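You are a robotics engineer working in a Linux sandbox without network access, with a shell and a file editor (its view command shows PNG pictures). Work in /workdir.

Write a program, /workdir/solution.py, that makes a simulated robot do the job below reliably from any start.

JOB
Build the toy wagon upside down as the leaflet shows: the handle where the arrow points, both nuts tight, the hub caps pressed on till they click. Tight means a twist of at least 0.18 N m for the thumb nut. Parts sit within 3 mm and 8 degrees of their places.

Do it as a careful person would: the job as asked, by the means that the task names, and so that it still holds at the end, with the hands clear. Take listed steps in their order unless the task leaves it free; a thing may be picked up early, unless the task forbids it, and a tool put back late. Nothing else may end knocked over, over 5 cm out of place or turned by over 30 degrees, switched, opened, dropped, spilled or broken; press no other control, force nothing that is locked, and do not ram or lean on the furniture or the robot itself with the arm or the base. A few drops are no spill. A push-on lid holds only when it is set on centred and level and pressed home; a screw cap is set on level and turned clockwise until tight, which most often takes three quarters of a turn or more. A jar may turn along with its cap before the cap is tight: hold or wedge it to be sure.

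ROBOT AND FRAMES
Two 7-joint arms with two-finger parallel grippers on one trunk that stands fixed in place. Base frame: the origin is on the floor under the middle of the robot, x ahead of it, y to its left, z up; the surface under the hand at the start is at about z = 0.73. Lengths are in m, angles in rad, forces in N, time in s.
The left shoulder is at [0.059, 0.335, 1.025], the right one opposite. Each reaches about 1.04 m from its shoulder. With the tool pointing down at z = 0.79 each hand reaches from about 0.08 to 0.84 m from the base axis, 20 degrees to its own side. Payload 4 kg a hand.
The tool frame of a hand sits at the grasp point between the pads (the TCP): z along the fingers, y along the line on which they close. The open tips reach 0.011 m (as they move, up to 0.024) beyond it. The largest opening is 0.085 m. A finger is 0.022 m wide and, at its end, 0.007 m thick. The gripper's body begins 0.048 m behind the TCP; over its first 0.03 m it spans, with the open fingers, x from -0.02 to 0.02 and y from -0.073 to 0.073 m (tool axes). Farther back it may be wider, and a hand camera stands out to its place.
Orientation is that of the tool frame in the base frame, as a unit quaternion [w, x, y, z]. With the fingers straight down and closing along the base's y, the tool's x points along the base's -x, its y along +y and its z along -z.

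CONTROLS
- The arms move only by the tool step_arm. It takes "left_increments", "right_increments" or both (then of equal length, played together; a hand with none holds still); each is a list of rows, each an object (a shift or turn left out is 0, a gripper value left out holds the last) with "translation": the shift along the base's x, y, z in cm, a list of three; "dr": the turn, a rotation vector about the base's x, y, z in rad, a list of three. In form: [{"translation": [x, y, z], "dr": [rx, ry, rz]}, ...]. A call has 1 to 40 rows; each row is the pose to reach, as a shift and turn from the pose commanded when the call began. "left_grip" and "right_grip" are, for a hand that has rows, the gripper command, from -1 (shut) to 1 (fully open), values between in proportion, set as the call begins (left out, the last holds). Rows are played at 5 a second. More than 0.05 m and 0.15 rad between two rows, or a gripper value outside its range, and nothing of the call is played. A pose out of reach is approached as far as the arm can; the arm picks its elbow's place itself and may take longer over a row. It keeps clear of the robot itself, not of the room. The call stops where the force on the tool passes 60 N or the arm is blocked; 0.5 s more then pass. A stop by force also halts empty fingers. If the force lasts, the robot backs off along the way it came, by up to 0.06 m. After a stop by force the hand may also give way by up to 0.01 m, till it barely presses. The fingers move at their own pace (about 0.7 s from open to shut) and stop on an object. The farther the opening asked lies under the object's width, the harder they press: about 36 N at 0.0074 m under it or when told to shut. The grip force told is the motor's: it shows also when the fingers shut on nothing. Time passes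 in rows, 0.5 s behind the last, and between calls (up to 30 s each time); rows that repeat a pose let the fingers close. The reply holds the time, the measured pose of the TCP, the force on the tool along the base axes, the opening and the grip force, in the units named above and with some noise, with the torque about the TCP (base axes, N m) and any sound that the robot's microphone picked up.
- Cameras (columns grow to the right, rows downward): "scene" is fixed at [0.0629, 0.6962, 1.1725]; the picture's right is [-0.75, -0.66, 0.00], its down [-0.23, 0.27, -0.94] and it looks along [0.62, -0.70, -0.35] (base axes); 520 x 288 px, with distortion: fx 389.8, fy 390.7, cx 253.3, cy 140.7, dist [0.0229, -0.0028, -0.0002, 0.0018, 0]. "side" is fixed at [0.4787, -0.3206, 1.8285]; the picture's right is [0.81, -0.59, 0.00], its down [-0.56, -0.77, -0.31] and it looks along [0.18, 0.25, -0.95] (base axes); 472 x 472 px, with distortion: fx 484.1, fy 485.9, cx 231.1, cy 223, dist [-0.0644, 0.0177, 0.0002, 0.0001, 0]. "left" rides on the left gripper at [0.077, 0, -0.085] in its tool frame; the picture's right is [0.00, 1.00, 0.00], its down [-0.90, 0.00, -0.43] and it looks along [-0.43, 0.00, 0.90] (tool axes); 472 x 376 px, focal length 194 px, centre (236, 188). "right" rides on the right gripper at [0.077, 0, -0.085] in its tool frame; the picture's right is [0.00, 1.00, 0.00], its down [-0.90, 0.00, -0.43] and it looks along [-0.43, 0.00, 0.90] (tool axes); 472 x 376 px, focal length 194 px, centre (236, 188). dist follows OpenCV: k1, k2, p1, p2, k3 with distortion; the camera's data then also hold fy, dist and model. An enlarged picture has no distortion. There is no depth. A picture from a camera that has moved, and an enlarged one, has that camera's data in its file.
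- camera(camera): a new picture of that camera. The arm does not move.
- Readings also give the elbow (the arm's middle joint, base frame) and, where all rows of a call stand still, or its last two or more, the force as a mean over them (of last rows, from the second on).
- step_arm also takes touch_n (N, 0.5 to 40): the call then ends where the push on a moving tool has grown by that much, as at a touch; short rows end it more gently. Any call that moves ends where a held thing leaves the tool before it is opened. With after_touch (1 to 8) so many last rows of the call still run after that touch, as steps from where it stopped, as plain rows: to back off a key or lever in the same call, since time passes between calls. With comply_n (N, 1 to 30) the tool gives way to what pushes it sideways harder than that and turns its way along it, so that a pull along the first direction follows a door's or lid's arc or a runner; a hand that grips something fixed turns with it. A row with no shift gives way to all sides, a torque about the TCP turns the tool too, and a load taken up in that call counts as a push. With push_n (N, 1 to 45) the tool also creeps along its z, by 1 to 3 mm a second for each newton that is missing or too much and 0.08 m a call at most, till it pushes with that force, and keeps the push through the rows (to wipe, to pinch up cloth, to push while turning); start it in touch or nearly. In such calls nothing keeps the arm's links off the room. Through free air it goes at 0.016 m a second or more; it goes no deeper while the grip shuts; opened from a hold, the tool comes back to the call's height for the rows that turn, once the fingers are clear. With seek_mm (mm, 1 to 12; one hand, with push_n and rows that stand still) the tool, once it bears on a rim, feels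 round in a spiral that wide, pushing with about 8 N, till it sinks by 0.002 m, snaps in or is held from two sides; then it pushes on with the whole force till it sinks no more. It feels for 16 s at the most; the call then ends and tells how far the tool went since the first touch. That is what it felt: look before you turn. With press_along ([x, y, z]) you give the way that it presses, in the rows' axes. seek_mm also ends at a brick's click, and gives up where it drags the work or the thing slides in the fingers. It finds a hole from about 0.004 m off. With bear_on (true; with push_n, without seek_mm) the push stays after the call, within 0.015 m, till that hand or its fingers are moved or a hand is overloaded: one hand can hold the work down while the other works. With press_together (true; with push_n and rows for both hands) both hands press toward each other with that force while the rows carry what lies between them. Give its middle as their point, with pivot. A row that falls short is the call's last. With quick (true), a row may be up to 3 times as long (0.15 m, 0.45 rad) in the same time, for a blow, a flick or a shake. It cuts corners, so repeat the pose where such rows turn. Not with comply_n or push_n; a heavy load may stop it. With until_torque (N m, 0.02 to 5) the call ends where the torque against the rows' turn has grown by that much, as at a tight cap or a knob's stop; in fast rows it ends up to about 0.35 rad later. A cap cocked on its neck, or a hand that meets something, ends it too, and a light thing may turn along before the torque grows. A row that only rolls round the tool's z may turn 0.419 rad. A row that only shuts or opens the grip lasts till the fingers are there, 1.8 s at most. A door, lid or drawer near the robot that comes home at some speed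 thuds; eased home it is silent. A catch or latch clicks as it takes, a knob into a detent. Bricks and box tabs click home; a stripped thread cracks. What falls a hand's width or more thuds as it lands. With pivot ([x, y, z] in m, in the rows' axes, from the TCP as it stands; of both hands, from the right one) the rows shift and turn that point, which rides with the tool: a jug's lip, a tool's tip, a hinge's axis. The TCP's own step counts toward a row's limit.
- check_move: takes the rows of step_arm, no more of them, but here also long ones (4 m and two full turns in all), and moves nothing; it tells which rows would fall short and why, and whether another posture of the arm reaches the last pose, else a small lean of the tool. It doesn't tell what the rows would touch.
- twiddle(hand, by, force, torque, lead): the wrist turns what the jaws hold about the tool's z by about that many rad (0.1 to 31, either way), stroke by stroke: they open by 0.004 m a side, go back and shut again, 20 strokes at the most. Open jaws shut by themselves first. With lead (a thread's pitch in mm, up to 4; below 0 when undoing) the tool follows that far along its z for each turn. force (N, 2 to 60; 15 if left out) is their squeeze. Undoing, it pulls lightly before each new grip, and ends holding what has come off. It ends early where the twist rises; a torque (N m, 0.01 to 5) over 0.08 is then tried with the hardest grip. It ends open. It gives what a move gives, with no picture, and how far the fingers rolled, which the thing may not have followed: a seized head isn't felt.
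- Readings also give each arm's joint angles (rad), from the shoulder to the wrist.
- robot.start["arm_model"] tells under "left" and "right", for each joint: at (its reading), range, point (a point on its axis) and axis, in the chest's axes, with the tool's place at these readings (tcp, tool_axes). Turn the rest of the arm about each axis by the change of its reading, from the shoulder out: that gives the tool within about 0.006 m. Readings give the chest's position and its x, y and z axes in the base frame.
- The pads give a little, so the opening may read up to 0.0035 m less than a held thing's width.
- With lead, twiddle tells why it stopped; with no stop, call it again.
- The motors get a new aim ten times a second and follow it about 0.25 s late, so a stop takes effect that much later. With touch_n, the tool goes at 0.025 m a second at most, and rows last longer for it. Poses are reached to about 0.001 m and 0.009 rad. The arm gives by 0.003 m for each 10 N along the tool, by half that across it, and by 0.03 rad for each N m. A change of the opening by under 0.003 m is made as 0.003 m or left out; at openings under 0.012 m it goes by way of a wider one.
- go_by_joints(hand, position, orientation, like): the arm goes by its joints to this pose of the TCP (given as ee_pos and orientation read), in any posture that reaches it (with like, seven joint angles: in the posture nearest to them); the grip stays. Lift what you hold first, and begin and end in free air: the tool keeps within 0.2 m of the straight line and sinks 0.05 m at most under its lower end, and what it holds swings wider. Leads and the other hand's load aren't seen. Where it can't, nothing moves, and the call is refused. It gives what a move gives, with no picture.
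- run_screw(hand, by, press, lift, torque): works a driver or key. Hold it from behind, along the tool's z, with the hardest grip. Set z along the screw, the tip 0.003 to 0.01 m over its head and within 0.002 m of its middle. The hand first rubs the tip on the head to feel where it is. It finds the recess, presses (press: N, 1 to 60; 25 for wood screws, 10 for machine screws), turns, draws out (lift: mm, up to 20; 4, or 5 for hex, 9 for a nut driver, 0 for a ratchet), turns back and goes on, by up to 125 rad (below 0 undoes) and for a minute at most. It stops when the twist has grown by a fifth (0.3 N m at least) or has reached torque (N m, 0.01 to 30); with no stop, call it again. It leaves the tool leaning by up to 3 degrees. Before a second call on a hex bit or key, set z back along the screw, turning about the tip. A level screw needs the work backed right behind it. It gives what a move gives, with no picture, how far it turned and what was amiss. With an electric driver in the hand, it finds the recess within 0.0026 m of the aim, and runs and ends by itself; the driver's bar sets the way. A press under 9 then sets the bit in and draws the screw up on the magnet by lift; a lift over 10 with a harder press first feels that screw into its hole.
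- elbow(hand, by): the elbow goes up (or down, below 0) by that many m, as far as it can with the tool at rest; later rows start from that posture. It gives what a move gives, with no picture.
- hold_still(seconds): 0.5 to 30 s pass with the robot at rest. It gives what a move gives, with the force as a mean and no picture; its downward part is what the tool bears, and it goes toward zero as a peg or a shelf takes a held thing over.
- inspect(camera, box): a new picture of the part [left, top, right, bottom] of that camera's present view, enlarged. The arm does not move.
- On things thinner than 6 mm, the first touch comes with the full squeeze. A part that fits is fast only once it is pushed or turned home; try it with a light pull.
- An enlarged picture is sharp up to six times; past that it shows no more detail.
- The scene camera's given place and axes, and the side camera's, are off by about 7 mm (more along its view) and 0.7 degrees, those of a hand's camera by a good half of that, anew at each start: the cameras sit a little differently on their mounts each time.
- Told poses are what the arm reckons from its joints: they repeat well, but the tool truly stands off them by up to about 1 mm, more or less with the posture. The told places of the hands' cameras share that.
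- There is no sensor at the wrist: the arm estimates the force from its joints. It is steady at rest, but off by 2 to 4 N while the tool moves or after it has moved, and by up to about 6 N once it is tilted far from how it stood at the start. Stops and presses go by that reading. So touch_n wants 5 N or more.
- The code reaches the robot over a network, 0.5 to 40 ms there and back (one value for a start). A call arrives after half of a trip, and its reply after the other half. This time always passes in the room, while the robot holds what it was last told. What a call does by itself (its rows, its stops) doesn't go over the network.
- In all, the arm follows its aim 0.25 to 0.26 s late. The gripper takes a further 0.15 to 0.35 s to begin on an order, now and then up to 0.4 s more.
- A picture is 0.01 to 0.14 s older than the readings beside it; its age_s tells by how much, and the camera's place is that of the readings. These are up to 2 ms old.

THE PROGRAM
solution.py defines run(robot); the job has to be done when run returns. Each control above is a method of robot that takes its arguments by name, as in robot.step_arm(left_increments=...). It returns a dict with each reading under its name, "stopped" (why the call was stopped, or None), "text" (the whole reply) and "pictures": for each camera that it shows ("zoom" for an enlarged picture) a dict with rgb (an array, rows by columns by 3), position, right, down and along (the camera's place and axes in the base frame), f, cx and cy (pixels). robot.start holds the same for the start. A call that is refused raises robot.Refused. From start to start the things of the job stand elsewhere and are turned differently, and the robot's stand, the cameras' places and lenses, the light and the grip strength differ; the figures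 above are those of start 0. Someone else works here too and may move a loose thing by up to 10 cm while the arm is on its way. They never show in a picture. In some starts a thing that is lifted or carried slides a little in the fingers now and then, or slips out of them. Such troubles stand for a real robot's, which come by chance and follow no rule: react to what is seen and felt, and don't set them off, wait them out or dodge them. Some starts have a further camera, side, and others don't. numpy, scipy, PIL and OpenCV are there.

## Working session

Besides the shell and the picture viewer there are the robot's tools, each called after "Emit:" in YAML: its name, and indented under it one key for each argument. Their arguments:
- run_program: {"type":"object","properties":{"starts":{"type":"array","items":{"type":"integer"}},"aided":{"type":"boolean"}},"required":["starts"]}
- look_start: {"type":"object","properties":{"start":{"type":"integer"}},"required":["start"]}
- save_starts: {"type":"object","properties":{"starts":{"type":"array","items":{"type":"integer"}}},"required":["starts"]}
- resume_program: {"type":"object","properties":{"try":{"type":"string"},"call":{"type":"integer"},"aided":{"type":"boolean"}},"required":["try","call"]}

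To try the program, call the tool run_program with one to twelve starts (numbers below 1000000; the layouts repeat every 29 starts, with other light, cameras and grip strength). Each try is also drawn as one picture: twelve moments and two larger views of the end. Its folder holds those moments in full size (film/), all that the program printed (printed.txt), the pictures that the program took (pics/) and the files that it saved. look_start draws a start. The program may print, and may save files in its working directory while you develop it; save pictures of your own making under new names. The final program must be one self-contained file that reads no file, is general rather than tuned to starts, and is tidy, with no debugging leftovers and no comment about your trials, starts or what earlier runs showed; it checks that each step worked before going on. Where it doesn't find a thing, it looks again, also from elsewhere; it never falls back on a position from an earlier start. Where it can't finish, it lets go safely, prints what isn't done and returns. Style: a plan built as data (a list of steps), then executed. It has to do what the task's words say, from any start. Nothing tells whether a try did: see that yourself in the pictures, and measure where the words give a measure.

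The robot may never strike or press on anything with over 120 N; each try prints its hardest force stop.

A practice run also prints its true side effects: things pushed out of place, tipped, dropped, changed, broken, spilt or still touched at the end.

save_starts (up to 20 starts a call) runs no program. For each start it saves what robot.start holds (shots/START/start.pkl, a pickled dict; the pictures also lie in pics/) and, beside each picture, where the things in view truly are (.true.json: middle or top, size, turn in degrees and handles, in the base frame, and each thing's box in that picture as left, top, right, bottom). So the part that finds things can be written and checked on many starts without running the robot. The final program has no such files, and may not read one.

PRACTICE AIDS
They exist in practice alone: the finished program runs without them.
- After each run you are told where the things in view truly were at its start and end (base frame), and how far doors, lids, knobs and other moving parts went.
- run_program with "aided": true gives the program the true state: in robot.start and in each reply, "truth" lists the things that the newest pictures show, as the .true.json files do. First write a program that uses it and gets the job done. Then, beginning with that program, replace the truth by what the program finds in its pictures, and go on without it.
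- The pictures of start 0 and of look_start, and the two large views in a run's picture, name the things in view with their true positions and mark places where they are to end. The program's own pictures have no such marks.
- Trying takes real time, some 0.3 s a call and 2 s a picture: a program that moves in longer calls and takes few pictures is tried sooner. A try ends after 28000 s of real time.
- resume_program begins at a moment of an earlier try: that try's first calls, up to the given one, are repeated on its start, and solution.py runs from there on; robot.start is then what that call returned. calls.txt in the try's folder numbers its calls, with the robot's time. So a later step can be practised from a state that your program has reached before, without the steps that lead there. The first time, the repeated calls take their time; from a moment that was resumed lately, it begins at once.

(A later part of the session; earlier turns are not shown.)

```bash
cd /workdir && cat dev/30_parts.py dev/60_survey.py
```

```text
# ---------------------------------------------------------------- the kit

TABLE, TABLE_EDGE, TABLE_SIDE = 0.73, 0.48, 0.58
DECK = 40 * MM                                   # top of the upturned bed over the table
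BOLT_X = {'rear': -70 * MM, 'front': 70 * MM}    # along the arrow from the bed's middle
BOLT_TOP = {'rear': 84 * MM, 'front': 96 * MM}
BEAM_HEIGHT, BEAM_END = 30 * MM, 64 * MM
AXLE_HEIGHT, AXLE_END, CAPPED_END = 18 * MM, 98 * MM, 102 * MM
SNAP = 2 * MM                                    # the last stretch of a cap's way, which takes force
HANDLE_HEIGHT, CROSSBAR_X = 11 * MM, 150 * MM
WASHER_HEIGHT, RIDGE = 4 * MM, 8 * MM            # the washers wait on a ridge of that height
PITCH, THREAD = 1 * MM, 6 * MM                   # a nut's way for one turn, and for all its turns
SIDES = {'left': 1, 'right': -1}
ARROW = MM * np.array([(35.57, 0, 40.5), (-0.33, 25.63, 40.5), (-0.33, 9.3, 40.5), (-35.02, 9.3, 40.5),
                       (-35.02, -9.3, 40.5), (-0.33, -9.3, 40.5), (-0.33, -25.63, 40.5)])


def mm_box(low, high):
    return Box(vec(*low) * MM, vec(*high) * MM)


def drum_cloud(radius, low, high):
    """Points on the surface of a cylinder along z."""
    ring = circle(1.0, 0.0, None, count=int(radius / MM * 1.5) + 8).points
    walls = [ring * radius + h * Z for h in np.linspace(low, high, int((high - low) / (4 * MM)) + 2)]
    faces = [ring * r + h * Z for r in np.arange(0, radius, 6 * MM) for h in (low, high)]
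    return np.concatenate(walls + faces)


def bed_edges(eye):
    return [line(a, b, np.cross(b - a, Z), 'light', count=16) for a, b in zip(ARROW, np.roll(ARROW, -1, axis=0))]


def beam_edges(eye):
    hole = circle(3.3 * MM, 28.4 * MM, 'light', -1, lambda points, out: unit(eye)[2] > 0.8, count=24)
    return block_outline(vec(-63.7, -11.8, 0.2) * MM, vec(63.7, 11.8, 29.7) * MM, eye, 'warm') + [hole]


def handle_edges(eye):
    shaft = block_outline(vec(-13.4, -12, 0) * MM, vec(140, 12, 10.7) * MM, eye, 'warm')
    frame = Pose(vec(CROSSBAR_X, 0, 5.6 * MM), turn(np.pi / 2 * X))
    bar = drum_outline(5.6 * MM, -32.7 * MM, 32.7 * MM, frame.local(eye), 'red')
    bar = [edge._replace(facing=edge.facing & (np.abs(edge.points[:, 2]) > 15 * MM)) for edge in bar]
    hole = circle(3.23 * MM, 10.7 * MM, 'light', -1, count=24)
    return [edge for edge in shaft if edge.points[:, 0].min() < 0.13] + placed(bar, frame) + [hole]


def washer_edges(eye):
    hole = circle(3.6 * MM, 2 * MM + np.sign(eye[2]) * 1.5 * MM, None, count=24)
    return ragged(drum_outline(11.2 * MM, 0.6 * MM, 3.4 * MM, eye, None) + [hole], 0.3 * MM)


def nut_edges(eye):
    hole = circle(3.17 * MM, 14.8 * MM * (eye[2] > 0), None, count=32)
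    return ragged(drum_outline(13.55 * MM, 4.6 * MM, 14.8 * MM, eye, None), 0.35 * MM) + [hole]


def hub_edges(eye):
    face = 7.87 * MM * np.sign(eye[2])
    return [circle(21.12 * MM, face, 'light', 1, lambda points, out: abs(unit(eye)[2]) > 0.2, count=72)]


def wheel_edges(eye):
    return drum_outline(28.8 * MM, -7 * MM, 7 * MM, eye, 'light', -1) + hub_edges(eye)


def cap_edges(eye):
    return ragged(drum_outline(10.94 * MM, 0, 14.1 * MM, eye, None), 0.1 * MM)


def rack_edges(eye):
    return block_outline(vec(-52.5, -22, 0) * MM, vec(52.5, 22, 7) * MM, eye, 'warm')


def stand_edges(eye):
    return block_outline(vec(-43, -19, 0) * MM, vec(43, 19, 4) * MM, eye, 'warm')


class Kind:
    """A sort of thing: its edges, its bulk (for round parts their radius and extent along z),
    and the tilts about its x at which it can come to lie, the likeliest first."""

    def __init__(self, name, edges=None, boxes=(), drum=None, tilts=(0.0,), middle=None, spacing=5 * MM):
        self.name, self.edges, self.drum, self.tilts = name, edges, drum and vec(*drum) * MM, tilts
        if drum:
            radius, low, high = self.drum
            self.boxes = [Box(vec(-radius, -radius, low), vec(radius, radius, high))]
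            self.cloud = drum_cloud(*self.drum)
        else:
            self.boxes = list(boxes)
            self.cloud = np.concatenate([box.surface(spacing) for box in boxes])
        self.middle = (self.boxes[0].low + self.boxes[0].high) / 2 if middle is None else middle
        self.radius = np.linalg.norm(self.cloud - self.middle, axis=1).max()

    def resting(self, spot, tilt, yaw, floor=TABLE):
        """The pose in which it lies on a floor with its middle over a spot."""
        R = turn(yaw * Z) @ turn(tilt * X)
        return Pose(vec(*(spot[:2] - R[:2] @ self.middle), floor - (self.cloud @ R[2]).min()), R)


BED = Kind('bed', bed_edges, [mm_box((-110, -60, 0), (110, 60, 40)),
                              mm_box((-73, -3, 40), (-67, 3, 84)), mm_box((67, -3, 40), (73, 3, 96))], middle=DECK * Z)
BEAM = Kind('beam', beam_edges, [mm_box((-64, -12, 0), (64, 12, 30)), mm_box((-98, -4, 14), (98, 4, 22)),
                                 mm_box((14, -10, 30), (19, 10, 35)), mm_box((-19, -10, 30), (-14, 10, 35))],
            tilts=(0, np.pi / 2, np.pi))
HANDLE = Kind('handle', handle_edges, [mm_box((-13, -12, 0), (150, 12, 11)), mm_box((144, -33, 0), (156, 33, 12))])
WASHER = Kind('washer', washer_edges, drum=(11.3, 0, 4))
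NUT = Kind('nut', nut_edges, drum=(13.8, 0, 15), tilts=(0, np.pi, np.pi / 2))
WHEEL = Kind('wheel', wheel_edges, drum=(29, -9, 9), tilts=(np.pi / 2, 0, 0.45, 1.0))
CAP = Kind('cap', cap_edges, drum=(11, 0, 18), tilts=(0, np.pi, np.pi / 2))
RACK = Kind('rack', rack_edges, [mm_box((-55, -25, 0), (55, 25, 10))])
STAND = Kind('stand', stand_edges, [mm_box((-44, -20, 0), (44, 20, 4)), mm_box((-44, -6, 4), (44, 6, 8))], spacing=2.5 * MM)
LEAFLET = Kind('leaflet', None, [Box(vec(0, -0.2, 0), vec(0.004, 0.2, 0.28), Pose(R=turn(0.5 * Y)))])


class Thing:
    def __init__(self, kind, pose, seed=None):
        self.kind, self.pose, self.seed = kind, pose, seed   # the last is the patch by which it was found

    middle = property(lambda self: self.pose.at(self.kind.middle))
    cloud = property(lambda self: self.pose.at(self.kind.cloud))
    boxes = property(lambda self: [box.moved(self.pose) for box in self.kind.boxes])


class Step(namedtuple('Step', 'kind end side', defaults=(None,))):
    """One part to be fitted: at the rear or the front of the bed and, on an axle, left or right."""

    def __str__(self):
        return ' '.join(word for word in (self.end, self.side, self.kind.name) if word)

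    @property
    def slot(self):
        """Where the part ends, in the bed's frame; its z points out along the bolt or axle."""
        x = BOLT_X[self.end]
        if self.side:
            out = SIDES[self.side] * Y
            apart = BEAM_END + (9.3 if self.kind is WHEEL else 20.2) * MM
            return Pose(vec(x, 0, DECK + AXLE_HEIGHT) + apart * out, np.stack([Z, np.cross(out, Z), out], axis=1))
        deck = DECK + BEAM_HEIGHT + HANDLE_HEIGHT * (self.end == 'front')
        height = {BEAM: DECK, HANDLE: DECK + BEAM_HEIGHT, WASHER: deck, NUT: deck + WASHER_HEIGHT}[self.kind]
        return upright(vec(x, 0, height), np.pi / 2 * (self.kind is BEAM))

    @property
    def travel(self):
        """How far the part goes from first meeting its bolt or axle to its place."""
        if self.side:
            return AXLE_END - abs(self.slot.p[1]) - self.kind.drum[1]
        return BOLT_TOP[self.end] - self.slot.p[2]

    @property
    def drop(self):
        """How far short of its place the part is let go; a washer leaves no room for fingers there."""
        return 8 * MM * (self.kind is WASHER)


ENDS = ('rear', 'front')
PLAN = ([Step(BEAM, end) for end in ENDS]
        + [Step(HANDLE, 'front')]
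        + [Step(WASHER, end) for end in ENDS]
        + [Step(NUT, end) for end in ENDS]
        + [Step(WHEEL, end, side) for end in ENDS for side in SIDES]
        + [Step(CAP, end, side) for end in ENDS for side in SIDES])



# ---------------------------------------------------------------- finding things

# How a kind of thing shows from above: its colour, the length and width of that patch, and how many there are.
Look = namedtuple('Look', 'kind colour length width stock')
# A patch of a thing's colour: how full it is, whose camera saw it, where the ray through it meets the table,
# and the direction of its length.
Seed = namedtuple('Seed', 'strength arm spot yaw')

BED_LOOK = Look(BED, 'arrow', 70 * MM, 28 * MM, 1)
LOOKS = [Look(WHEEL, 'black', 55 * MM, 55 * MM, 4), Look(HANDLE, 'wood', 150 * MM, 24 * MM, 1),
         Look(BEAM, 'wood', 128 * MM, 28 * MM, 2), Look(CAP, 'red', 22 * MM, 22 * MM, 4),
         Look(RACK, 'warm', 105 * MM, 44 * MM, 2), Look(STAND, 'warm', 86 * MM, 38 * MM, 1),
         Look(NUT, 'warm', 27 * MM, 27 * MM, 2), Look(WASHER, 'metal', 22 * MM, 22 * MM, 2)]
LOOKOUTS = [vec(0, 0, 0), vec(0.04, -0.12, 0), vec(-0.1, 0.1, 0), vec(0.12, 0.08, 0)]   # from the left hand's park
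SURE_FIT = 0.7


def overview(arm):
    """A wide picture of the table, and masks of the colours in it."""
    left = 56 + 35 * arm.side
    view = arm.look(box=[left, 0, left + 360, 287])
    pixels = np.stack(np.meshgrid(*map(np.arange, view.size)), axis=-1)
    x, y, _ = np.moveaxis(view.on_level(pixels, TABLE), -1, 0)
    table = (x > TABLE_EDGE - 0.02) & (np.abs(y) < TABLE_SIDE)
    table &= ~view.covered([box.grown(2 * MM).moved(arm.pose) for box in finger_boxes(arm.opening)])
    balance = 150 / np.median(view.rgb[table], axis=0)
    arm.gain = arm.gain * balance
    rgb = cv2.GaussianBlur(view.rgb * balance.astype(np.float32), (0, 0), 0.6)
    hue, saturation, value = cv2.split(cv2.cvtColor(rgb, cv2.COLOR_RGB2HSV))
    vivid = (saturation > 0.28) & (saturation * value > 20)
    warm, green = vivid & (hue > 14) & (hue < 68), vivid & (hue > 90) & (hue < 180)
    deck = cv2.morphologyEx(green.astype(np.uint8), cv2.MORPH_CLOSE, np.ones((35, 35), np.uint8)) > 0
    odd = np.abs(rgb - cv2.medianBlur(np.clip(rgb, 0, 255).astype(np.uint8), 31)).max(axis=-1) > 22
    masks = {'arrow': deck & ~vivid & (value > 130), 'black': ~vivid & (value < 62), 'wood': warm & (value > 150),
             'red': vivid & ((hue < 14) | (hue > 335)), 'warm': warm, 'metal': odd & ~vivid}
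    return view, {colour: mask & table for colour, mask in masks.items()}


def seeds(arm, view, mask, look):
    """The patches in a mask that are about the size of a kind of thing."""
    scale = view.f / (view.camera.p[2] - TABLE - 0.015)
    reach = int(0.7 * look.length * scale)
    u, v = np.mgrid[-reach:reach + 1, -reach:reach + 1][::-1] / scale
    ways = [level(angle)[:2] for angle in np.arange(36 if look.length > look.width else 1) * np.pi / 36]
    kernels = [np.exp(-4.5 * (((u * c + v * s) / look.length) ** 2 + ((v * c - u * s) / look.width) ** 2)) for c, s in ways]
    shares = np.stack([cv2.filter2D(mask.astype(np.float32), -1, kernel / kernel.sum(), borderType=cv2.BORDER_CONSTANT)
                       for kernel in kernels])
    share, apart = shares.max(axis=0), int(look.width * scale) | 1
    found = []
    for row, column in np.argwhere((share > 0.18) & (share == cv2.dilate(share, np.ones((apart, apart), np.uint8)))):
        spot, along = view.on_level(vec(column, row) + [(0, 0), ways[shares[:, row, column].argmax()]], TABLE)
        found.append(Seed(share[row, column] - 0.5 * norm((spot - view.camera.p)[:2]), arm, spot, bearing(along - spot)))
    return found


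def identify(cell, seed, kind):
    """Looks closely at a seed; returns the thing of that kind if it is there, however it lies, or None."""
    eye = (seed.arm.pose * HAND_CAMERA).p

    def on_ray(height):
        return seed.spot + (eye - seed.spot) * (height - TABLE) / (eye[2] - TABLE)

    tops = [thing.pose.p[2] + height for thing in cell.wagon() + cell.things
            for support, height in ((BED, DECK), (STAND, RIDGE))
            if thing.kind is support is not kind and thing.boxes[0].distance(on_ray(TABLE + height) - 5 * MM * Z) < 0]
    floor, groups = max(tops + [TABLE]), []
    for tilt in kind.tilts:
        if kind.drum is None:
            yaws = [seed.yaw + end + off for end in (0, np.pi) for off in (-0.08, -0.04, 0, 0.04, 0.08)]
        else:
            yaws = np.arange(24 if np.sin(tilt) > 0.1 else 1) * np.pi / 12
        spot = on_ray(kind.resting(seed.spot, tilt, 0, floor).at(kind.middle)[2])
        groups.append([kind.resting(spot, tilt, yaw, floor) for yaw in yaws])
    guess = Thing(kind, groups[0][0])
    points = np.concatenate([outline_points(kind.edges, pose) for group in groups for pose in group[::4]])
    view = cell.picture(seed.arm, points, 10 * MM, [] if kind is BED else cell.neighbours(guess))
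    reach = 6 * MM + 0.06 * max(np.ptp(points, axis=0))
    priors = [slide_to_edges(view, kind.edges, group, reach) for group in groups]
    fits = [fit_shape([view], kind.edges, prior, lying_spread(kind, prior), 0) for prior in priors]
    fit = max(fits, key=lambda fit: fit.merit + 8 * (fit is fits[0]))
    return Thing(kind, fit.pose, seed) if fit.support > SURE_FIT and fit.count > 30 else None


def find_leaflet(views):
    """The leaflet stands behind the parts, its foot a long, straight, bright edge; returns a list of it, or none."""
    poses = [upright(vec(x, y, TABLE), yaw) for x, y, yaw in
             product(np.arange(0.8, 1.02, 0.004), np.arange(-0.15, 0.16, 0.03), np.arange(-0.3, 0.31, 0.02))]
    foot = np.stack([np.linspace(vec(side, -0.2, 0), vec(side, 0.2, 0), 40) for side in (4 * MM, -4 * MM)])
    points, steps = np.stack([pose.at(foot) for pose in poses], axis=1), []
    for view in views:
        paper, table = view.sample('light', view.project(points))
        steps.append(np.tanh((paper - table) / 30) * view.shows(points[0]))
    scores = np.max(steps, axis=0).mean(axis=1)
    return [Thing(LEAFLET, poses[scores.argmax()])] if scores.max() > 0.55 else []


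def locate_bed(cell, sights):
    """Finds the bed's arrow with each camera, and notes by how much the two disagree; tells whether it did."""
    seen = {}
    for arm, (view, masks) in sights.items():
        for seed in sorted(seeds(arm, view, masks['arrow'], BED_LOOK), key=lambda seed: -seed.strength)[:2]:
            bed = identify(cell, seed, BED)
            if bed:
                seen[arm] = bed.pose
                break
    if seen:
        cell.bed = flat(upright(np.mean([pose.p - arm.bias for arm, pose in seen.items()], axis=0),
                                bearing(sum(pose.x for pose in seen.values()))))
    for arm, pose in seen.items():
        arm.bias = pose.p - cell.bed.p
    return bool(seen)


def missing(cell, look):
    return look.stock - sum(thing.kind is look.kind for thing in cell.wagon() + cell.things)


def locate_things(cell, sights, look, known):
    """Adds the things of one kind to the cell; those that show just as before need no closer look."""
    explained = [box.grown(3 * MM) for thing in cell.wagon() + cell.things for box in thing.boxes
                 if thing.kind is not BED and not (thing.kind is STAND and look.kind is WASHER)]
    patches = [seed for arm, (view, masks) in sights.items()
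               for seed in seeds(arm, view, masks[look.colour] & ~view.covered(explained), look)]
    for seed in sorted(patches, key=lambda seed: -seed.strength)[:3 * look.stock + 2]:
        eye = sights[seed.arm][0].camera.p
        taken = [box for thing in cell.things if thing.kind is look.kind for box in thing.boxes]
        if missing(cell, look) > 0 and not any(box.grown(3 * MM).hides(eye, seed.spot) for box in taken):
            same = [thing for thing in known if thing.kind is look.kind and thing.seed and thing.seed.arm is seed.arm
                    and norm(thing.seed.spot - seed.spot) < 3 * MM and abs(np.sin(thing.seed.yaw - seed.yaw)) < 0.1]
            thing = same[0] if same else identify(cell, seed, look.kind)
            cell.things += [thing] if thing else []


def survey(cell):
    """Finds the bed and the things on the table from the parked hands, and from other places while one is missing."""
    for arm in cell.arms:
        cell.park(arm)
    known, cell.things = cell.things, [thing for thing in cell.things if thing.kind is LEAFLET]
    looks = LOOKS if all(arm.calibrated for arm in cell.arms) else []
    bed_found = False
    for shift in LOOKOUTS:
        for arm in cell.arms if shift.any() else ():
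            arm.move(arm.park.shifted(shift * (1, arm.side, 1)))
        sights = {arm: overview(arm) for arm in cell.arms}
        cell.things = cell.things or find_leaflet([view for view, _ in sights.values()])
        bed_found = bed_found or locate_bed(cell, sights)
        for look in looks:
            if missing(cell, look) > 0:
                locate_things(cell, sights, look, known)
        if bed_found and not any(missing(cell, look) > 0 for look in looks if look.kind in HOLDS):
            break
    for arm in cell.arms:
        cell.park(arm)
    if not bed_found:
        raise Trouble("the bed's arrow is not in sight")
```

```bash
cd /workdir && cat dev/40_arm.py dev/50_cell.py dev/70_planner.py
```

```text
# ---------------------------------------------------------------- the arms

UPPER_ARM, FOREARM, WRIST = 0.421, 0.314, 0.309   # the last from the wrist to the grasp point
REACH = 0.724                   # farthest from shoulder to wrist
OPEN, PAD = 85 * MM, 11 * MM    # widest opening; half a finger's width
FINGERS_DOWN = np.diag([1.0, -1.0, -1.0])
HAND_CAMERA = Pose(vec(0.077, 0, -0.085), np.array([[0, -0.9026, -0.4305], [1, 0, 0], [0, -0.4305, 0.9026]]))


class Trouble(Exception):
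    """A step did not go as it should; it may be tried again after a new look."""


def tool_axes(heading, lean=0.0, bank=0.0):
    """Tool axes with the camera toward heading; lean raises the camera, bank tips the fingers sideways."""
    return turn(heading * Z) @ turn(bank * X) @ turn(-lean * Y) @ FINGERS_DOWN


def tip_depth(opening):
    """How far the finger tips reach beyond the grasp point."""
    return np.sqrt(0.0571 ** 2 - (opening / 2 - 0.0048) ** 2) - 0.0325


def finger_boxes(opening):
    tip, y = tip_depth(opening), opening / 2
    parts = [(PAD, y, y + 0.0075, tip - 0.01, tip), (PAD, y, y + 0.011, tip - 0.038, tip - 0.01),
             (0.0135, y + 0.003, y + 0.026, tip - 0.06, tip - 0.037), (0.02, y, y + 0.036, -0.05, tip - 0.058)]
    return [Box(vec(-x, s * y0, z0), vec(x, s * y1, z1)) for x, y0, y1, z0, z1 in parts for s in (1, -1)]


PALM = mm_box((-20, -73, -100), (20, 73, -48))
HAND_BOXES = [PALM, mm_box((-58, -45, -300), (45, 45, -85)), mm_box((40, -14, -125), (105, 14, -83)),
              mm_box((0, -50, -195), (90, 50, -150))]


def clearance(tool, opening, cloud):
    """The least gap between the hand and a cloud of points or, but for the finger tips, the table."""
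    boxes = finger_boxes(opening) + HAND_BOXES
    lowest = [tool.at(box.corners())[:, 2].min() - TABLE for box in (boxes[:2] + boxes[4:])]
    if min(lowest[:2]) < 0:
        return -1.0
    near = tool.local(cloud)
    near = near[np.all((near > (-0.09, -0.11, -0.33)) & (near < (0.135, 0.11, 0.055)), axis=1)]
    gaps = [box.distance(near).min() for box in boxes] if len(near) else []
    return min(gaps + [min(lowest[2:]) - 5 * MM, 0.03])


class Arm:
    """One arm with its gripper and its camera."""

    def __init__(self, cell, name):
        self.cell, self.name, self.side = cell, name, SIDES[name]
        self.shoulder = vec(0.059, 0.335 * self.side, 1.025)
        self.park = Pose(vec(0.55, 0.3 * self.side, 1.04), tool_axes(0, 0.47))
        self.lens = View(cell.robot.start['pictures'][name])   # serves to foresee what the camera will show
        self.mount, self.gain, self.calibrated = np.zeros(6), np.ones(3), False
        self.home = None  # joint angles when parked
        self.load = None  # the part in the fingers, posed in the tool's frame
        self.source = None  # where that part was taken from
        self.bias = np.zeros(3)  # how far off this arm's camera sees the wagon when parked

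    def reading(self, name):
        return self.cell.readings[f'{self.name}_{name}']

    @property
    def pose(self):
        w, x, y, z = self.reading('orientation')
        return Pose(self.reading('ee_pos'), Rotation.from_quat([x, y, z, w]).as_matrix())

    @property
    def opening(self):
        return self.reading('grip_width')

    @property
    def force(self):
        return vec(*self.reading('ft_force'))

    @property
    def cloud(self):
        return np.concatenate([box.moved(self.pose).surface(12 * MM) for box in finger_boxes(self.opening) + HAND_BOXES])

    def attitude(self, pose):
        """Heading, lean and bank of the tool; the heading is counted within the wrist's range."""
        middle = bearing(pose.p - WRIST * pose.z - self.shoulder)
        heading = middle + wrap(bearing(pose.y) + np.pi / 2 - middle)
        bank = -np.arcsin(np.clip(pose.y[2], -1, 1))
        x = pose.x @ tool_axes(heading, 0, bank)
        return vec(heading, np.arctan2(-x[2], x[0]), bank)

    def wrist_joints(self, pose):
        """Roll, bend and twist of the wrist at a pose, with the elbow up and a little out."""
        to_wrist = pose.p - WRIST * pose.z - self.shoulder
        span, along = norm(to_wrist), unit(to_wrist)
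        hinge = turn(-0.25 * self.side * along) @ unit(np.cross(Z, along))
        dip = np.arccos(np.clip((span ** 2 + FOREARM ** 2 - UPPER_ARM ** 2) / (2 * span * FOREARM), -1, 1))
        forearm = turn(dip * hinge) @ along
        bend = unit(np.cross(forearm, pose.z))
        return (np.arctan2(np.cross(hinge, bend) @ forearm, hinge @ bend), angle_between(forearm, pose.z),
                np.arctan2(bend @ pose.x, -bend @ pose.y))

    def ease(self, pose):
        """How easily the arm takes a pose: 1 at best, below 0 if it can't."""
        wrist = pose.p - WRIST * pose.z
        span = norm(wrist - self.shoulder)
        if not 0.3 < span < REACH:
            return -1.0
        roll, bend, twist = self.wrist_joints(pose)
        return min(1.0, (REACH - span) / 0.03, (self.side * wrist[1] + 0.08) / 0.08,
                   (1.25 - angle_between(pose.z, -Z)) / 0.2, (2.2 - abs(roll)) / 0.4,
                   (bend - 0.2) / 0.2, (1.95 - bend) / 0.2, (2.6 - abs(twist)) / 0.4)

    def path(self, start, end, spacing):
        """Poses from start to end, at most spacing apart, that keep the wrist within its range and a little bent."""
        first, last = self.attitude(start), self.attitude(end)
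        if norm(rotvec(end.R @ start.R.T)) < 0.3:
            last[0] = first[0] + wrap(last[0] - first[0])
        for dip in (0.0, 0.2, 0.4):
            count = int(max(norm(end.p - start.p) / spacing, (norm(last - first) + 2 * dip) / 0.11)) + 1
            poses = [Pose(start.p + t * (end.p - start.p), tool_axes(*(first + t * (last - first) - 4 * t * (1 - t) * dip * Y)))
                     for t in np.arange(1, count + 1) / count]
            if abs(last[0] - first[0]) < 0.8 or min(self.wrist_joints(pose)[1] for pose in poses) > 0.18:
                break
        return poses

    def rows(self, poses):
        start = self.pose
        return {f'{self.name}_increments': [
            {'translation': list(100 * (pose.p - start.p)), 'dr': list(rotvec(pose.R @ start.R.T))} for pose in poses]}

    def play(self, poses, grip=None, **options):
        if grip is not None:
            options[f'{self.name}_grip'] = float(np.clip(2 * grip / OPEN - 1, -1, 1))
        return self.cell.call('step_arm', **self.rows(poses), **options)

    def move(self, target, speed=0.2):
        """Goes straight to a pose, and raises Trouble if it doesn't get there."""
        for _ in range(4):
            poses = self.path(self.pose, target, speed / 5)
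            stopped = self.play(poses[:39] + poses[:39][-1:])['stopped']
            if stopped:
                raise Trouble(f'the {self.name} arm was {stopped}')
            if norm(self.pose.p - target.p) < 5 * MM and norm(rotvec(self.pose.R @ target.R.T)) < 0.05:
                return
            if len(poses) < 40:
                self.cell.call('elbow', hand=self.name, by=0.15)
        raise Trouble(f'the {self.name} arm did not get to its pose')

    def creep(self, *targets, touch=8.0, step=4 * MM):
        """Goes slowly, and so more exactly, through some poses; tells whether a touch stopped it twice."""
        poses = [pose for start, end in zip((self.pose,) + targets, targets) for pose in self.path(start, end, step)]
        for _ in range(2):
            if not self.play(poses + poses[-1:], touch_n=touch)['stopped']:
                return False
            poses = poses[np.argmin([norm(pose.p - self.pose.p) for pose in poses]):]
        return True

    def straighten(self):
        """Parks the arm, from free air, in the posture it first had there; its elbow wanders as it works."""
        joints = vec(*self.reading('joint angles'))
        if self.home is None:
            self.home = joints
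        elif np.abs(joints - self.home).max() > 0.25:
            x, y, z, w = Rotation.from_matrix(self.park.R).as_quat()
            self.cell.call('go_by_joints', hand=self.name, position=list(self.park.p),
                           orientation=[w, x, y, z], like=list(self.home))

    def grip(self, opening):
        self.play([self.pose] * 6, grip=opening)

    def look(self, points=None, box=None, margin=8 * MM):
        """An enlarged picture of some points, or of a box in the camera's view."""
        if box is None:
            self.lens.camera = self.pose * HAND_CAMERA
            pixels = self.lens.project(points)
            pad = margin * self.lens.scale(points.mean(axis=0)) + 4
            low, high = pixels.min(axis=0) - pad, pixels.max(axis=0) + pad
            span = np.clip(np.max((high - low) / self.lens.size), 1 / 6, 1) * self.lens.size
            low = np.clip((low + high - span) / 2, 0, self.lens.size - span)
            box = [*low, *(low + span)]
        reply = self.cell.robot.inspect(camera=self.name, box=[int(round(b)) for b in box])
        return View(reply['pictures']['zoom'], self.mount, self.gain)

    def aimed_at(self, point, heading, lean, distance, up=0.6, side=0.0):
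        """The tool pose whose camera sees a point at a distance, up and side radians off the tool's z."""
        R = tool_axes(heading, lean)
        ray = R @ unit(vec(-np.sin(up), np.tan(side), np.cos(up)))
        return Pose(point - distance * ray - R @ HAND_CAMERA.p, R)



# ---------------------------------------------------------------- the work cell

ON_TABLE = vec(6 * MM, 6 * MM, 0.4 * MM, 0.004, 0.004, 0.1)   # how far off a thing on the table may be
LEANING = vec(6 * MM, 6 * MM, 3 * MM, 0.1, 0.1, 0.1)          # the same for a wheel, which may lean on a rack
GOOD_FIT = 0.62                                               # least share of edge points that must agree


def gap_to(thing, cloud, enough=0.03):
    """The least gap between a thing and a cloud of points, up to enough."""
    near = cloud[np.linalg.norm(cloud - thing.middle, axis=1) < thing.kind.radius + enough]
    return min([box.distance(near).min() for box in thing.boxes if len(near)] + [enough])


class Cell:
    """The robot, and what it knows of the things on the table."""

    def __init__(self, robot):
        self.robot, self.readings = robot, robot.start
        self.arms = [Arm(self, name) for name in SIDES]
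        self.bed = None
        self.things = []   # loose parts and fixtures
        self.fitted = []   # steps whose part is on the wagon
        self.fast = set()  # steps whose nut was felt to be tight, or whose cap was heard to click
        self.clicks = 0

    def call(self, name, **arguments):
        try:
            self.readings = getattr(self.robot, name)(**arguments)
        except self.robot.Refused as refusal:
            raise Trouble(f'the robot refused: {refusal}') from None
        self.clicks += any(word in str(self.readings.get('heard')) for word in ('snap', 'click'))
        for arm in self.arms:
            if arm.load and (arm.opening < 4 * MM or 'left the tool' in str(self.readings['stopped'])):
                kind, arm.load = arm.load.kind, None
                raise Trouble(f'the {kind.name} slipped out of the fingers')
        return self.readings

    def other(self, arm):
        return self.arms[arm is self.arms[0]]

    def wagon(self):
        return [Thing(BED, self.bed)] + [Thing(step.kind, self.bed * step.slot) for step in self.fitted] if self.bed else []

    def cloud(self, but=None):
        return np.concatenate([np.zeros((1, 3))] + [thing.cloud for thing in self.wagon() + self.things if thing is not but])

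    def room(self, arm, tool, cloud):
        """The least gap that the hand and its load would have at a pose."""
        gap = clearance(tool, arm.opening, cloud)
        if arm.load:
            load = Thing(arm.load.kind, tool * arm.load.pose)
            gap = min(gap, gap_to(load, cloud), load.cloud[:, 2].min() - TABLE)
        return gap

    def travel(self, arm, target):
        """Goes up, across and down to a pose, no higher than it takes to clear everything."""
        cloud, start = np.concatenate([self.cloud(), self.other(arm).cloud]), arm.pose
        for height in np.arange(min(start.p[2], target.p[2]), 1.1, 0.01):
            up, over = (pose.shifted(max(height - pose.p[2], 0) * Z) for pose in (start, target))
            if all(self.room(arm, pose, cloud) > 10 * MM for pose in [up] + arm.path(up, over, 0.012)):
                break
        if up.p[2] > start.p[2]:
            arm.move(up, 0.1)
        arm.move(over)
        if over.p[2] > target.p[2]:
            arm.move(target, 0.1)

    def park(self, arm):
        if norm(arm.pose.p - arm.park.p) > 0.01:
            self.travel(arm, arm.park)
        arm.straighten()

    def screens(self, arm, tool):
        """What may hide things from the hand's camera."""
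        boxes = finger_boxes(arm.opening) + [PALM] + (arm.load.boxes if arm.load else [])
        return [box.grown(1.5 * MM).moved(tool) for box in boxes]

    def neighbours(self, thing):
        """The bulk of the other things that stand near a thing."""
        others = [other for other in self.wagon() + self.things
                  if (other.kind is thing.kind) * 0.012 <= norm(other.middle - thing.middle) < other.kind.radius + 0.12]
        return [box for other in others for box in other.boxes]

    def in_sight(self, arm, tool, points, boxes):
        """The share of points that the hand's camera would show from a tool pose, past some boxes."""
        arm.lens.camera, arm.lens.screens = tool * HAND_CAMERA, self.screens(arm, tool) + boxes
        return float(np.mean(arm.lens.shows(points)))

    def picture(self, arm, points, margin, boxes=()):
        view = arm.look(points, margin=margin)
        view.screens = self.screens(arm, arm.pose) + list(boxes)
        return view


def flat(pose):
    """The nearest pose that stands on the table."""
    return upright(vec(*pose.p[:2], TABLE), pose.yaw)


def own_spread(kind, spread, R=np.eye(3)):
    """How far a part may be off along and about its own axes, from a spread along the axes that R takes it to.
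    A round part's turn about its axis can't be seen, so it is not fitted."""
    spread = np.sqrt(spread.reshape(2, 3) ** 2 @ R ** 2).ravel()
    return spread * (1, 1, 1, 1, 1, 1e-3) if kind.drum is not None else spread


def lying_spread(kind, pose):
    return own_spread(kind, LEANING if kind is WHEEL else ON_TABLE, pose.R)


def outline_points(shape, pose):
    return pose.at(np.concatenate([edge.points for edge in shape(Z)]))


# Views of the arrow that tell a camera's mount error: heading, lean, up and side, for the left hand.
CALIBRATION = [(0.35, 0.3, 0.1, 0.45), (0.35, 0.0, 0.55, 0.45), (-0.8, 0.3, 0.55, -0.45),
               (-1.57, 0.7, 0.1, -0.45), (-2.4, 0.0, 0.1, -0.45), (-2.4, 0.0, 0.55, 0.0)]
APART = [vec(x, 0, z) for z in (0, 0.02, 0.04) for x in (0, -0.02, -0.04, -0.06)]


def calibrate(cell, arm):
    """Finds how the hand's camera truly sits on its mount, from several views of the bed's arrow."""
    views, matches = [], []
    for heading, lean, up, side in CALIBRATION:
        tool = arm.aimed_at(cell.bed.at(DECK * Z), heading * arm.side, lean, 0.2, up, side * arm.side)
        tool = next((pose for pose in (tool.shifted(shift) for shift in APART)
                     if arm.ease(pose) > 0 and cell.room(arm, pose, cell.cloud()) > 20 * MM), None)
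        if tool is None:
            continue
        cell.travel(arm, tool)
        view = cell.picture(arm, cell.bed.at(ARROW), 18 * MM)
        fit = fit_shape([view], bed_edges, cell.bed, vec(0.01, 0.01, 0.01, 0.02, 0.02, 0.05), 18 * MM)
        if fit.support > 0.7 and fit.count > 60:
            views.append(view)
            matches.append(match_edges(view, bed_edges, fit.pose, 3))
    if len(views) < 5:
        raise Trouble(f'the {arm.name} camera got too few views of the arrow')

    def bed_at(x):
        return cell.bed.nudged(vec(x[6], x[7], 0, 0, 0, x[8]))

    def errors(x):
        own = x[9:].reshape(-1, 4)   # each view's own small shift, and its glare
        return np.concatenate([misfit(view, match, bed_at(x), glare, view.told.nudged(x[:6]).shifted(shift)) * match.found
                               for view, match, (*shift, glare) in zip(views, matches, own)]
                              + [0.7 * (own / vec(0.3 * MM, 0.3 * MM, 0.3 * MM, GLARE)).ravel()])

    x = least_squares(errors, np.zeros(9 + 4 * len(views)), x_scale='jac', loss='soft_l1').x
    if np.abs(x[9:].reshape(-1, 4)[:, :3]).max() > 1.2 * MM:
        raise Trouble('the bed moved while it was being looked at')
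    arm.mount, arm.calibrated, cell.bed = x[:6], True, bed_at(x)


# ---------------------------------------------------------------- choosing grasps

# The tool's pose in a part's frame, the part's width there, how little that hold is liked, whether the part
# can be fitted in it or only carried, and how far the fingers then sink to bear on what the part lies on.
Hold = namedtuple('Hold', 'tool width cost fits sink')
# An arm takes a thing (posed as it is to be held) in a hold and brings it to a target pose.
Transfer = namedtuple('Transfer', 'score arm thing pose hold target')


def pinch(spot, lean, width, cost=0.0, heading=0.0, deeper=0.0, fits=True, sink=0.0):
    """A hold that puts the lowest end of the fingers at a spot (mm)."""
    R = tool_axes(heading, lean)
    toe = vec(-PAD * np.clip(lean / 0.5, -1, 1), 0, tip_depth(width * MM) - deeper * MM)
    sunk = (PAD - abs(toe[0])) * abs(np.sin(lean))
    return Hold(Pose(vec(*spot) * MM + sunk * Z - R @ toe, R), width * MM, cost, fits, sink * MM)


BOLT_HOLDS = [pinch((0, 0, 50), lean, 6, 0.3 * lean, k * np.pi / 6) for lean in (0.0, 0.4, 0.75) for k in range(12)]
HOLDS = {
    BEAM: [pinch((x, 0, 7), lean, 24, abs(lean - 0.74) + abs(x) / 60)
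           for lean in (0.74, 0.45, 0.95, 0.0) for x in (0, -22, 22)],
    HANDLE: [pinch((42, 0, 1.2), lean, 24, abs(lean - 0.4)) for lean in (0.4, 0.65, 0.0)]
            + [pinch((x, 0, 1.2), lean, 24, 0.2, heading, fits=False)
               for x in (80, 110) for lean in (0.0, 0.74) for heading in (0, np.pi)]
            + [pinch((150, y * side, 1), lean, 11.5, 0.5, side * np.pi / 2, fits=False) for side in (1, -1)
               for lean, y in ((0.15, -29), (0.3, -31.5), (0.45, -33), (0.6, -30.5), (0.75, -26.5),
                               (0.3, 23), (0.5, 22), (0.75, 25))],
    WASHER: [pinch((0, 0, -2.4), lean, 22.6, abs(lean - 0.6)) for lean in (0.6, 0.74, 0.45, 0.9, 0.25)]
            + [pinch((0, 0, 1.4), lean, 22.6, 2 + lean, sink=2.4) for lean in (0.0, 0.45, 0.6, 0.74)],
    NUT: [pinch((0, 0, 4.5), 0.0, 27.6)] + [pinch((0, 0, 2), lean, 27.6, fits=False) for lean in (0.5, 0.8)],
    WHEEL: [pinch((0, 0, -11), -np.pi / 2, 58, deeper=10), pinch((0, 0, -7.5), 0.78, 58, 0.6, deeper=1)],
    CAP: [pinch((0, 0, 2), 0.78, 22), pinch((0, 0, 2), 0.5, 22, 0.3), pinch((0, 0, 1.5), 0.0, 22, fits=False)],
}
CLEAR = 6 * MM        # how far each finger stands off a part before it is gripped
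LEAD_IN = 13 * MM     # how far before its bolt or axle a part is lined up


def twins(kind, pose, flips=True):
    """All poses in which a part of this kind looks the same."""
    count = 36 if kind.drum is not None else 2 if kind is BEAM else 1
    sides = [pose] + [pose.nudged(vec(0, 0, 0, np.pi, 0, 0))] * (flips and kind is WHEEL)
    return [side.nudged(vec(0, 0, 0, 0, 0, 2 * np.pi * k / count)) for side in sides for k in range(count)]


def best_pose(arm, hold, poses, cloud, ways):
    """Of some poses of a part, the one that suits the arm best, with its score; the hand must also
    have room with the part shifted by each of ways."""
    rated = []
    for pose in poses:
        tool = pose * hold.tool
        ease = arm.ease(tool)
        if ease > 0:
            across = max(0, -arm.side * tool.p[1] - 0.06)
            rated.append((ease - abs(tool.y[2]) - 0.1 * abs(arm.wrist_joints(tool)[2]) - 4 * across, pose, tool))
    best = (-np.inf, None)
    for score, pose, tool in sorted(rated, key=lambda entry: -entry[0]):
        if score + 1 <= best[0]:
            break
        tools = [tool.shifted(way) for way in ways]
        gap = min([clearance(t, hold.width + 2 * CLEAR, cloud) for t in tools] + [clearance(tool, hold.width, cloud)])
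        if gap > 1.2 * MM and all(arm.ease(t) > 0 for t in tools):
            best = max(best, (score + min(gap / (8 * MM), 1), pose), key=lambda entry: entry[0])
    return best


UPWARD = [h * Z for h in (0.0, 0.02, 0.045)]


def takes(cell, thing, arm, hold, cloud=None):
    """The best way for an arm to take a thing in a hold: its score, and the thing's pose for it."""
    return best_pose(arm, hold, twins(thing.kind, thing.pose), cell.cloud(thing) if cloud is None else cloud, UPWARD)


def fittings(cell, step):
    """The ways in which a step's part can be brought to its place: score, arm, hold and the part's pose."""
    slot = cell.bed * step.slot
    poses = twins(step.kind, slot.shifted(step.drop * slot.z), flips=False)
    ways = [t * (step.travel + LEAD_IN - step.drop) * slot.z for t in (0, 0.5, 1)]
    found = []
    for arm, hold in product(cell.arms, HOLDS[step.kind]):
        if hold.fits and step.side in (None, arm.name):
            score, pose = best_pose(arm, hold, poses, cell.cloud(), ways)
            if pose is not None:
                found.append((score - hold.cost, arm, hold, pose.shifted(-step.drop * slot.z)))
    return found


def direct_transfer(cell, thing, ways):
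    """The best transfer of a thing by one of these ways, or None."""
    transfers = []
    for score, arm, hold, target in ways:
        taking, pose = takes(cell, thing, arm, hold)
        if pose is not None:
            transfers.append(Transfer(score + taking - 10 * norm(thing.middle - target.p), arm, thing, pose, hold, target))
    return max(transfers, key=lambda transfer: transfer.score, default=None)


def resting_poses(kind, spot):
    """How a part can be set down with its middle over a spot."""
    yaws = np.arange(12) * np.pi / 6 if kind in (BEAM, HANDLE) else [0.0]
    poses = [upright(vec(*spot, TABLE - kind.boxes[0].low[2]), yaw) for yaw in yaws]
    return [pose.shifted(-pose.R[:, :2] @ kind.middle[:2]) for pose in poses]


SPOTS = [vec(x, side * y) for x in np.arange(0.53, 0.8, 0.03) for y in np.arange(0.14, 0.48, 0.03) for side in (1, -1)]


def staging_transfer(cell, thing, next_holds, keep_out):
    """A transfer that sets a thing down on a free spot nearby, where it can be taken in one of next_holds."""
    cloud = cell.cloud(thing)
    grasps = [(arm, hold, *takes(cell, thing, arm, hold, cloud)) for arm, hold in product(cell.arms, HOLDS[thing.kind])]
    grasps = sorted([grasp for grasp in grasps if grasp[3] is not None], key=lambda g: g[1].cost - g[2])[:4]
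    spots = sorted(SPOTS, key=lambda spot: norm(spot - thing.middle[:2])) if grasps else []
    for (room, least), spot in product(((35 * MM, 1.7), (20 * MM, 1.3), (12 * MM, 0.3)), spots):
        for rest in resting_poses(thing.kind, spot):
            there = Thing(thing.kind, rest)
            if there.cloud[:, 0].min() < TABLE_EDGE + 0.02 or gap_to(there, cloud, room) < room or intrudes(there, keep_out):
                continue
            for arm, hold, _, pose in grasps:
                score, target = best_pose(arm, hold, twins(thing.kind, rest), cloud, UPWARD)
                if score > least and any(takes(cell, there, *then, cloud)[0] > least for then in next_holds):
                    return Transfer(score, arm, thing, pose, hold, target)
    return None


def intrudes(thing, boxes):
    return any(box.distance(thing.cloud).min() < 0 for box in boxes)
```

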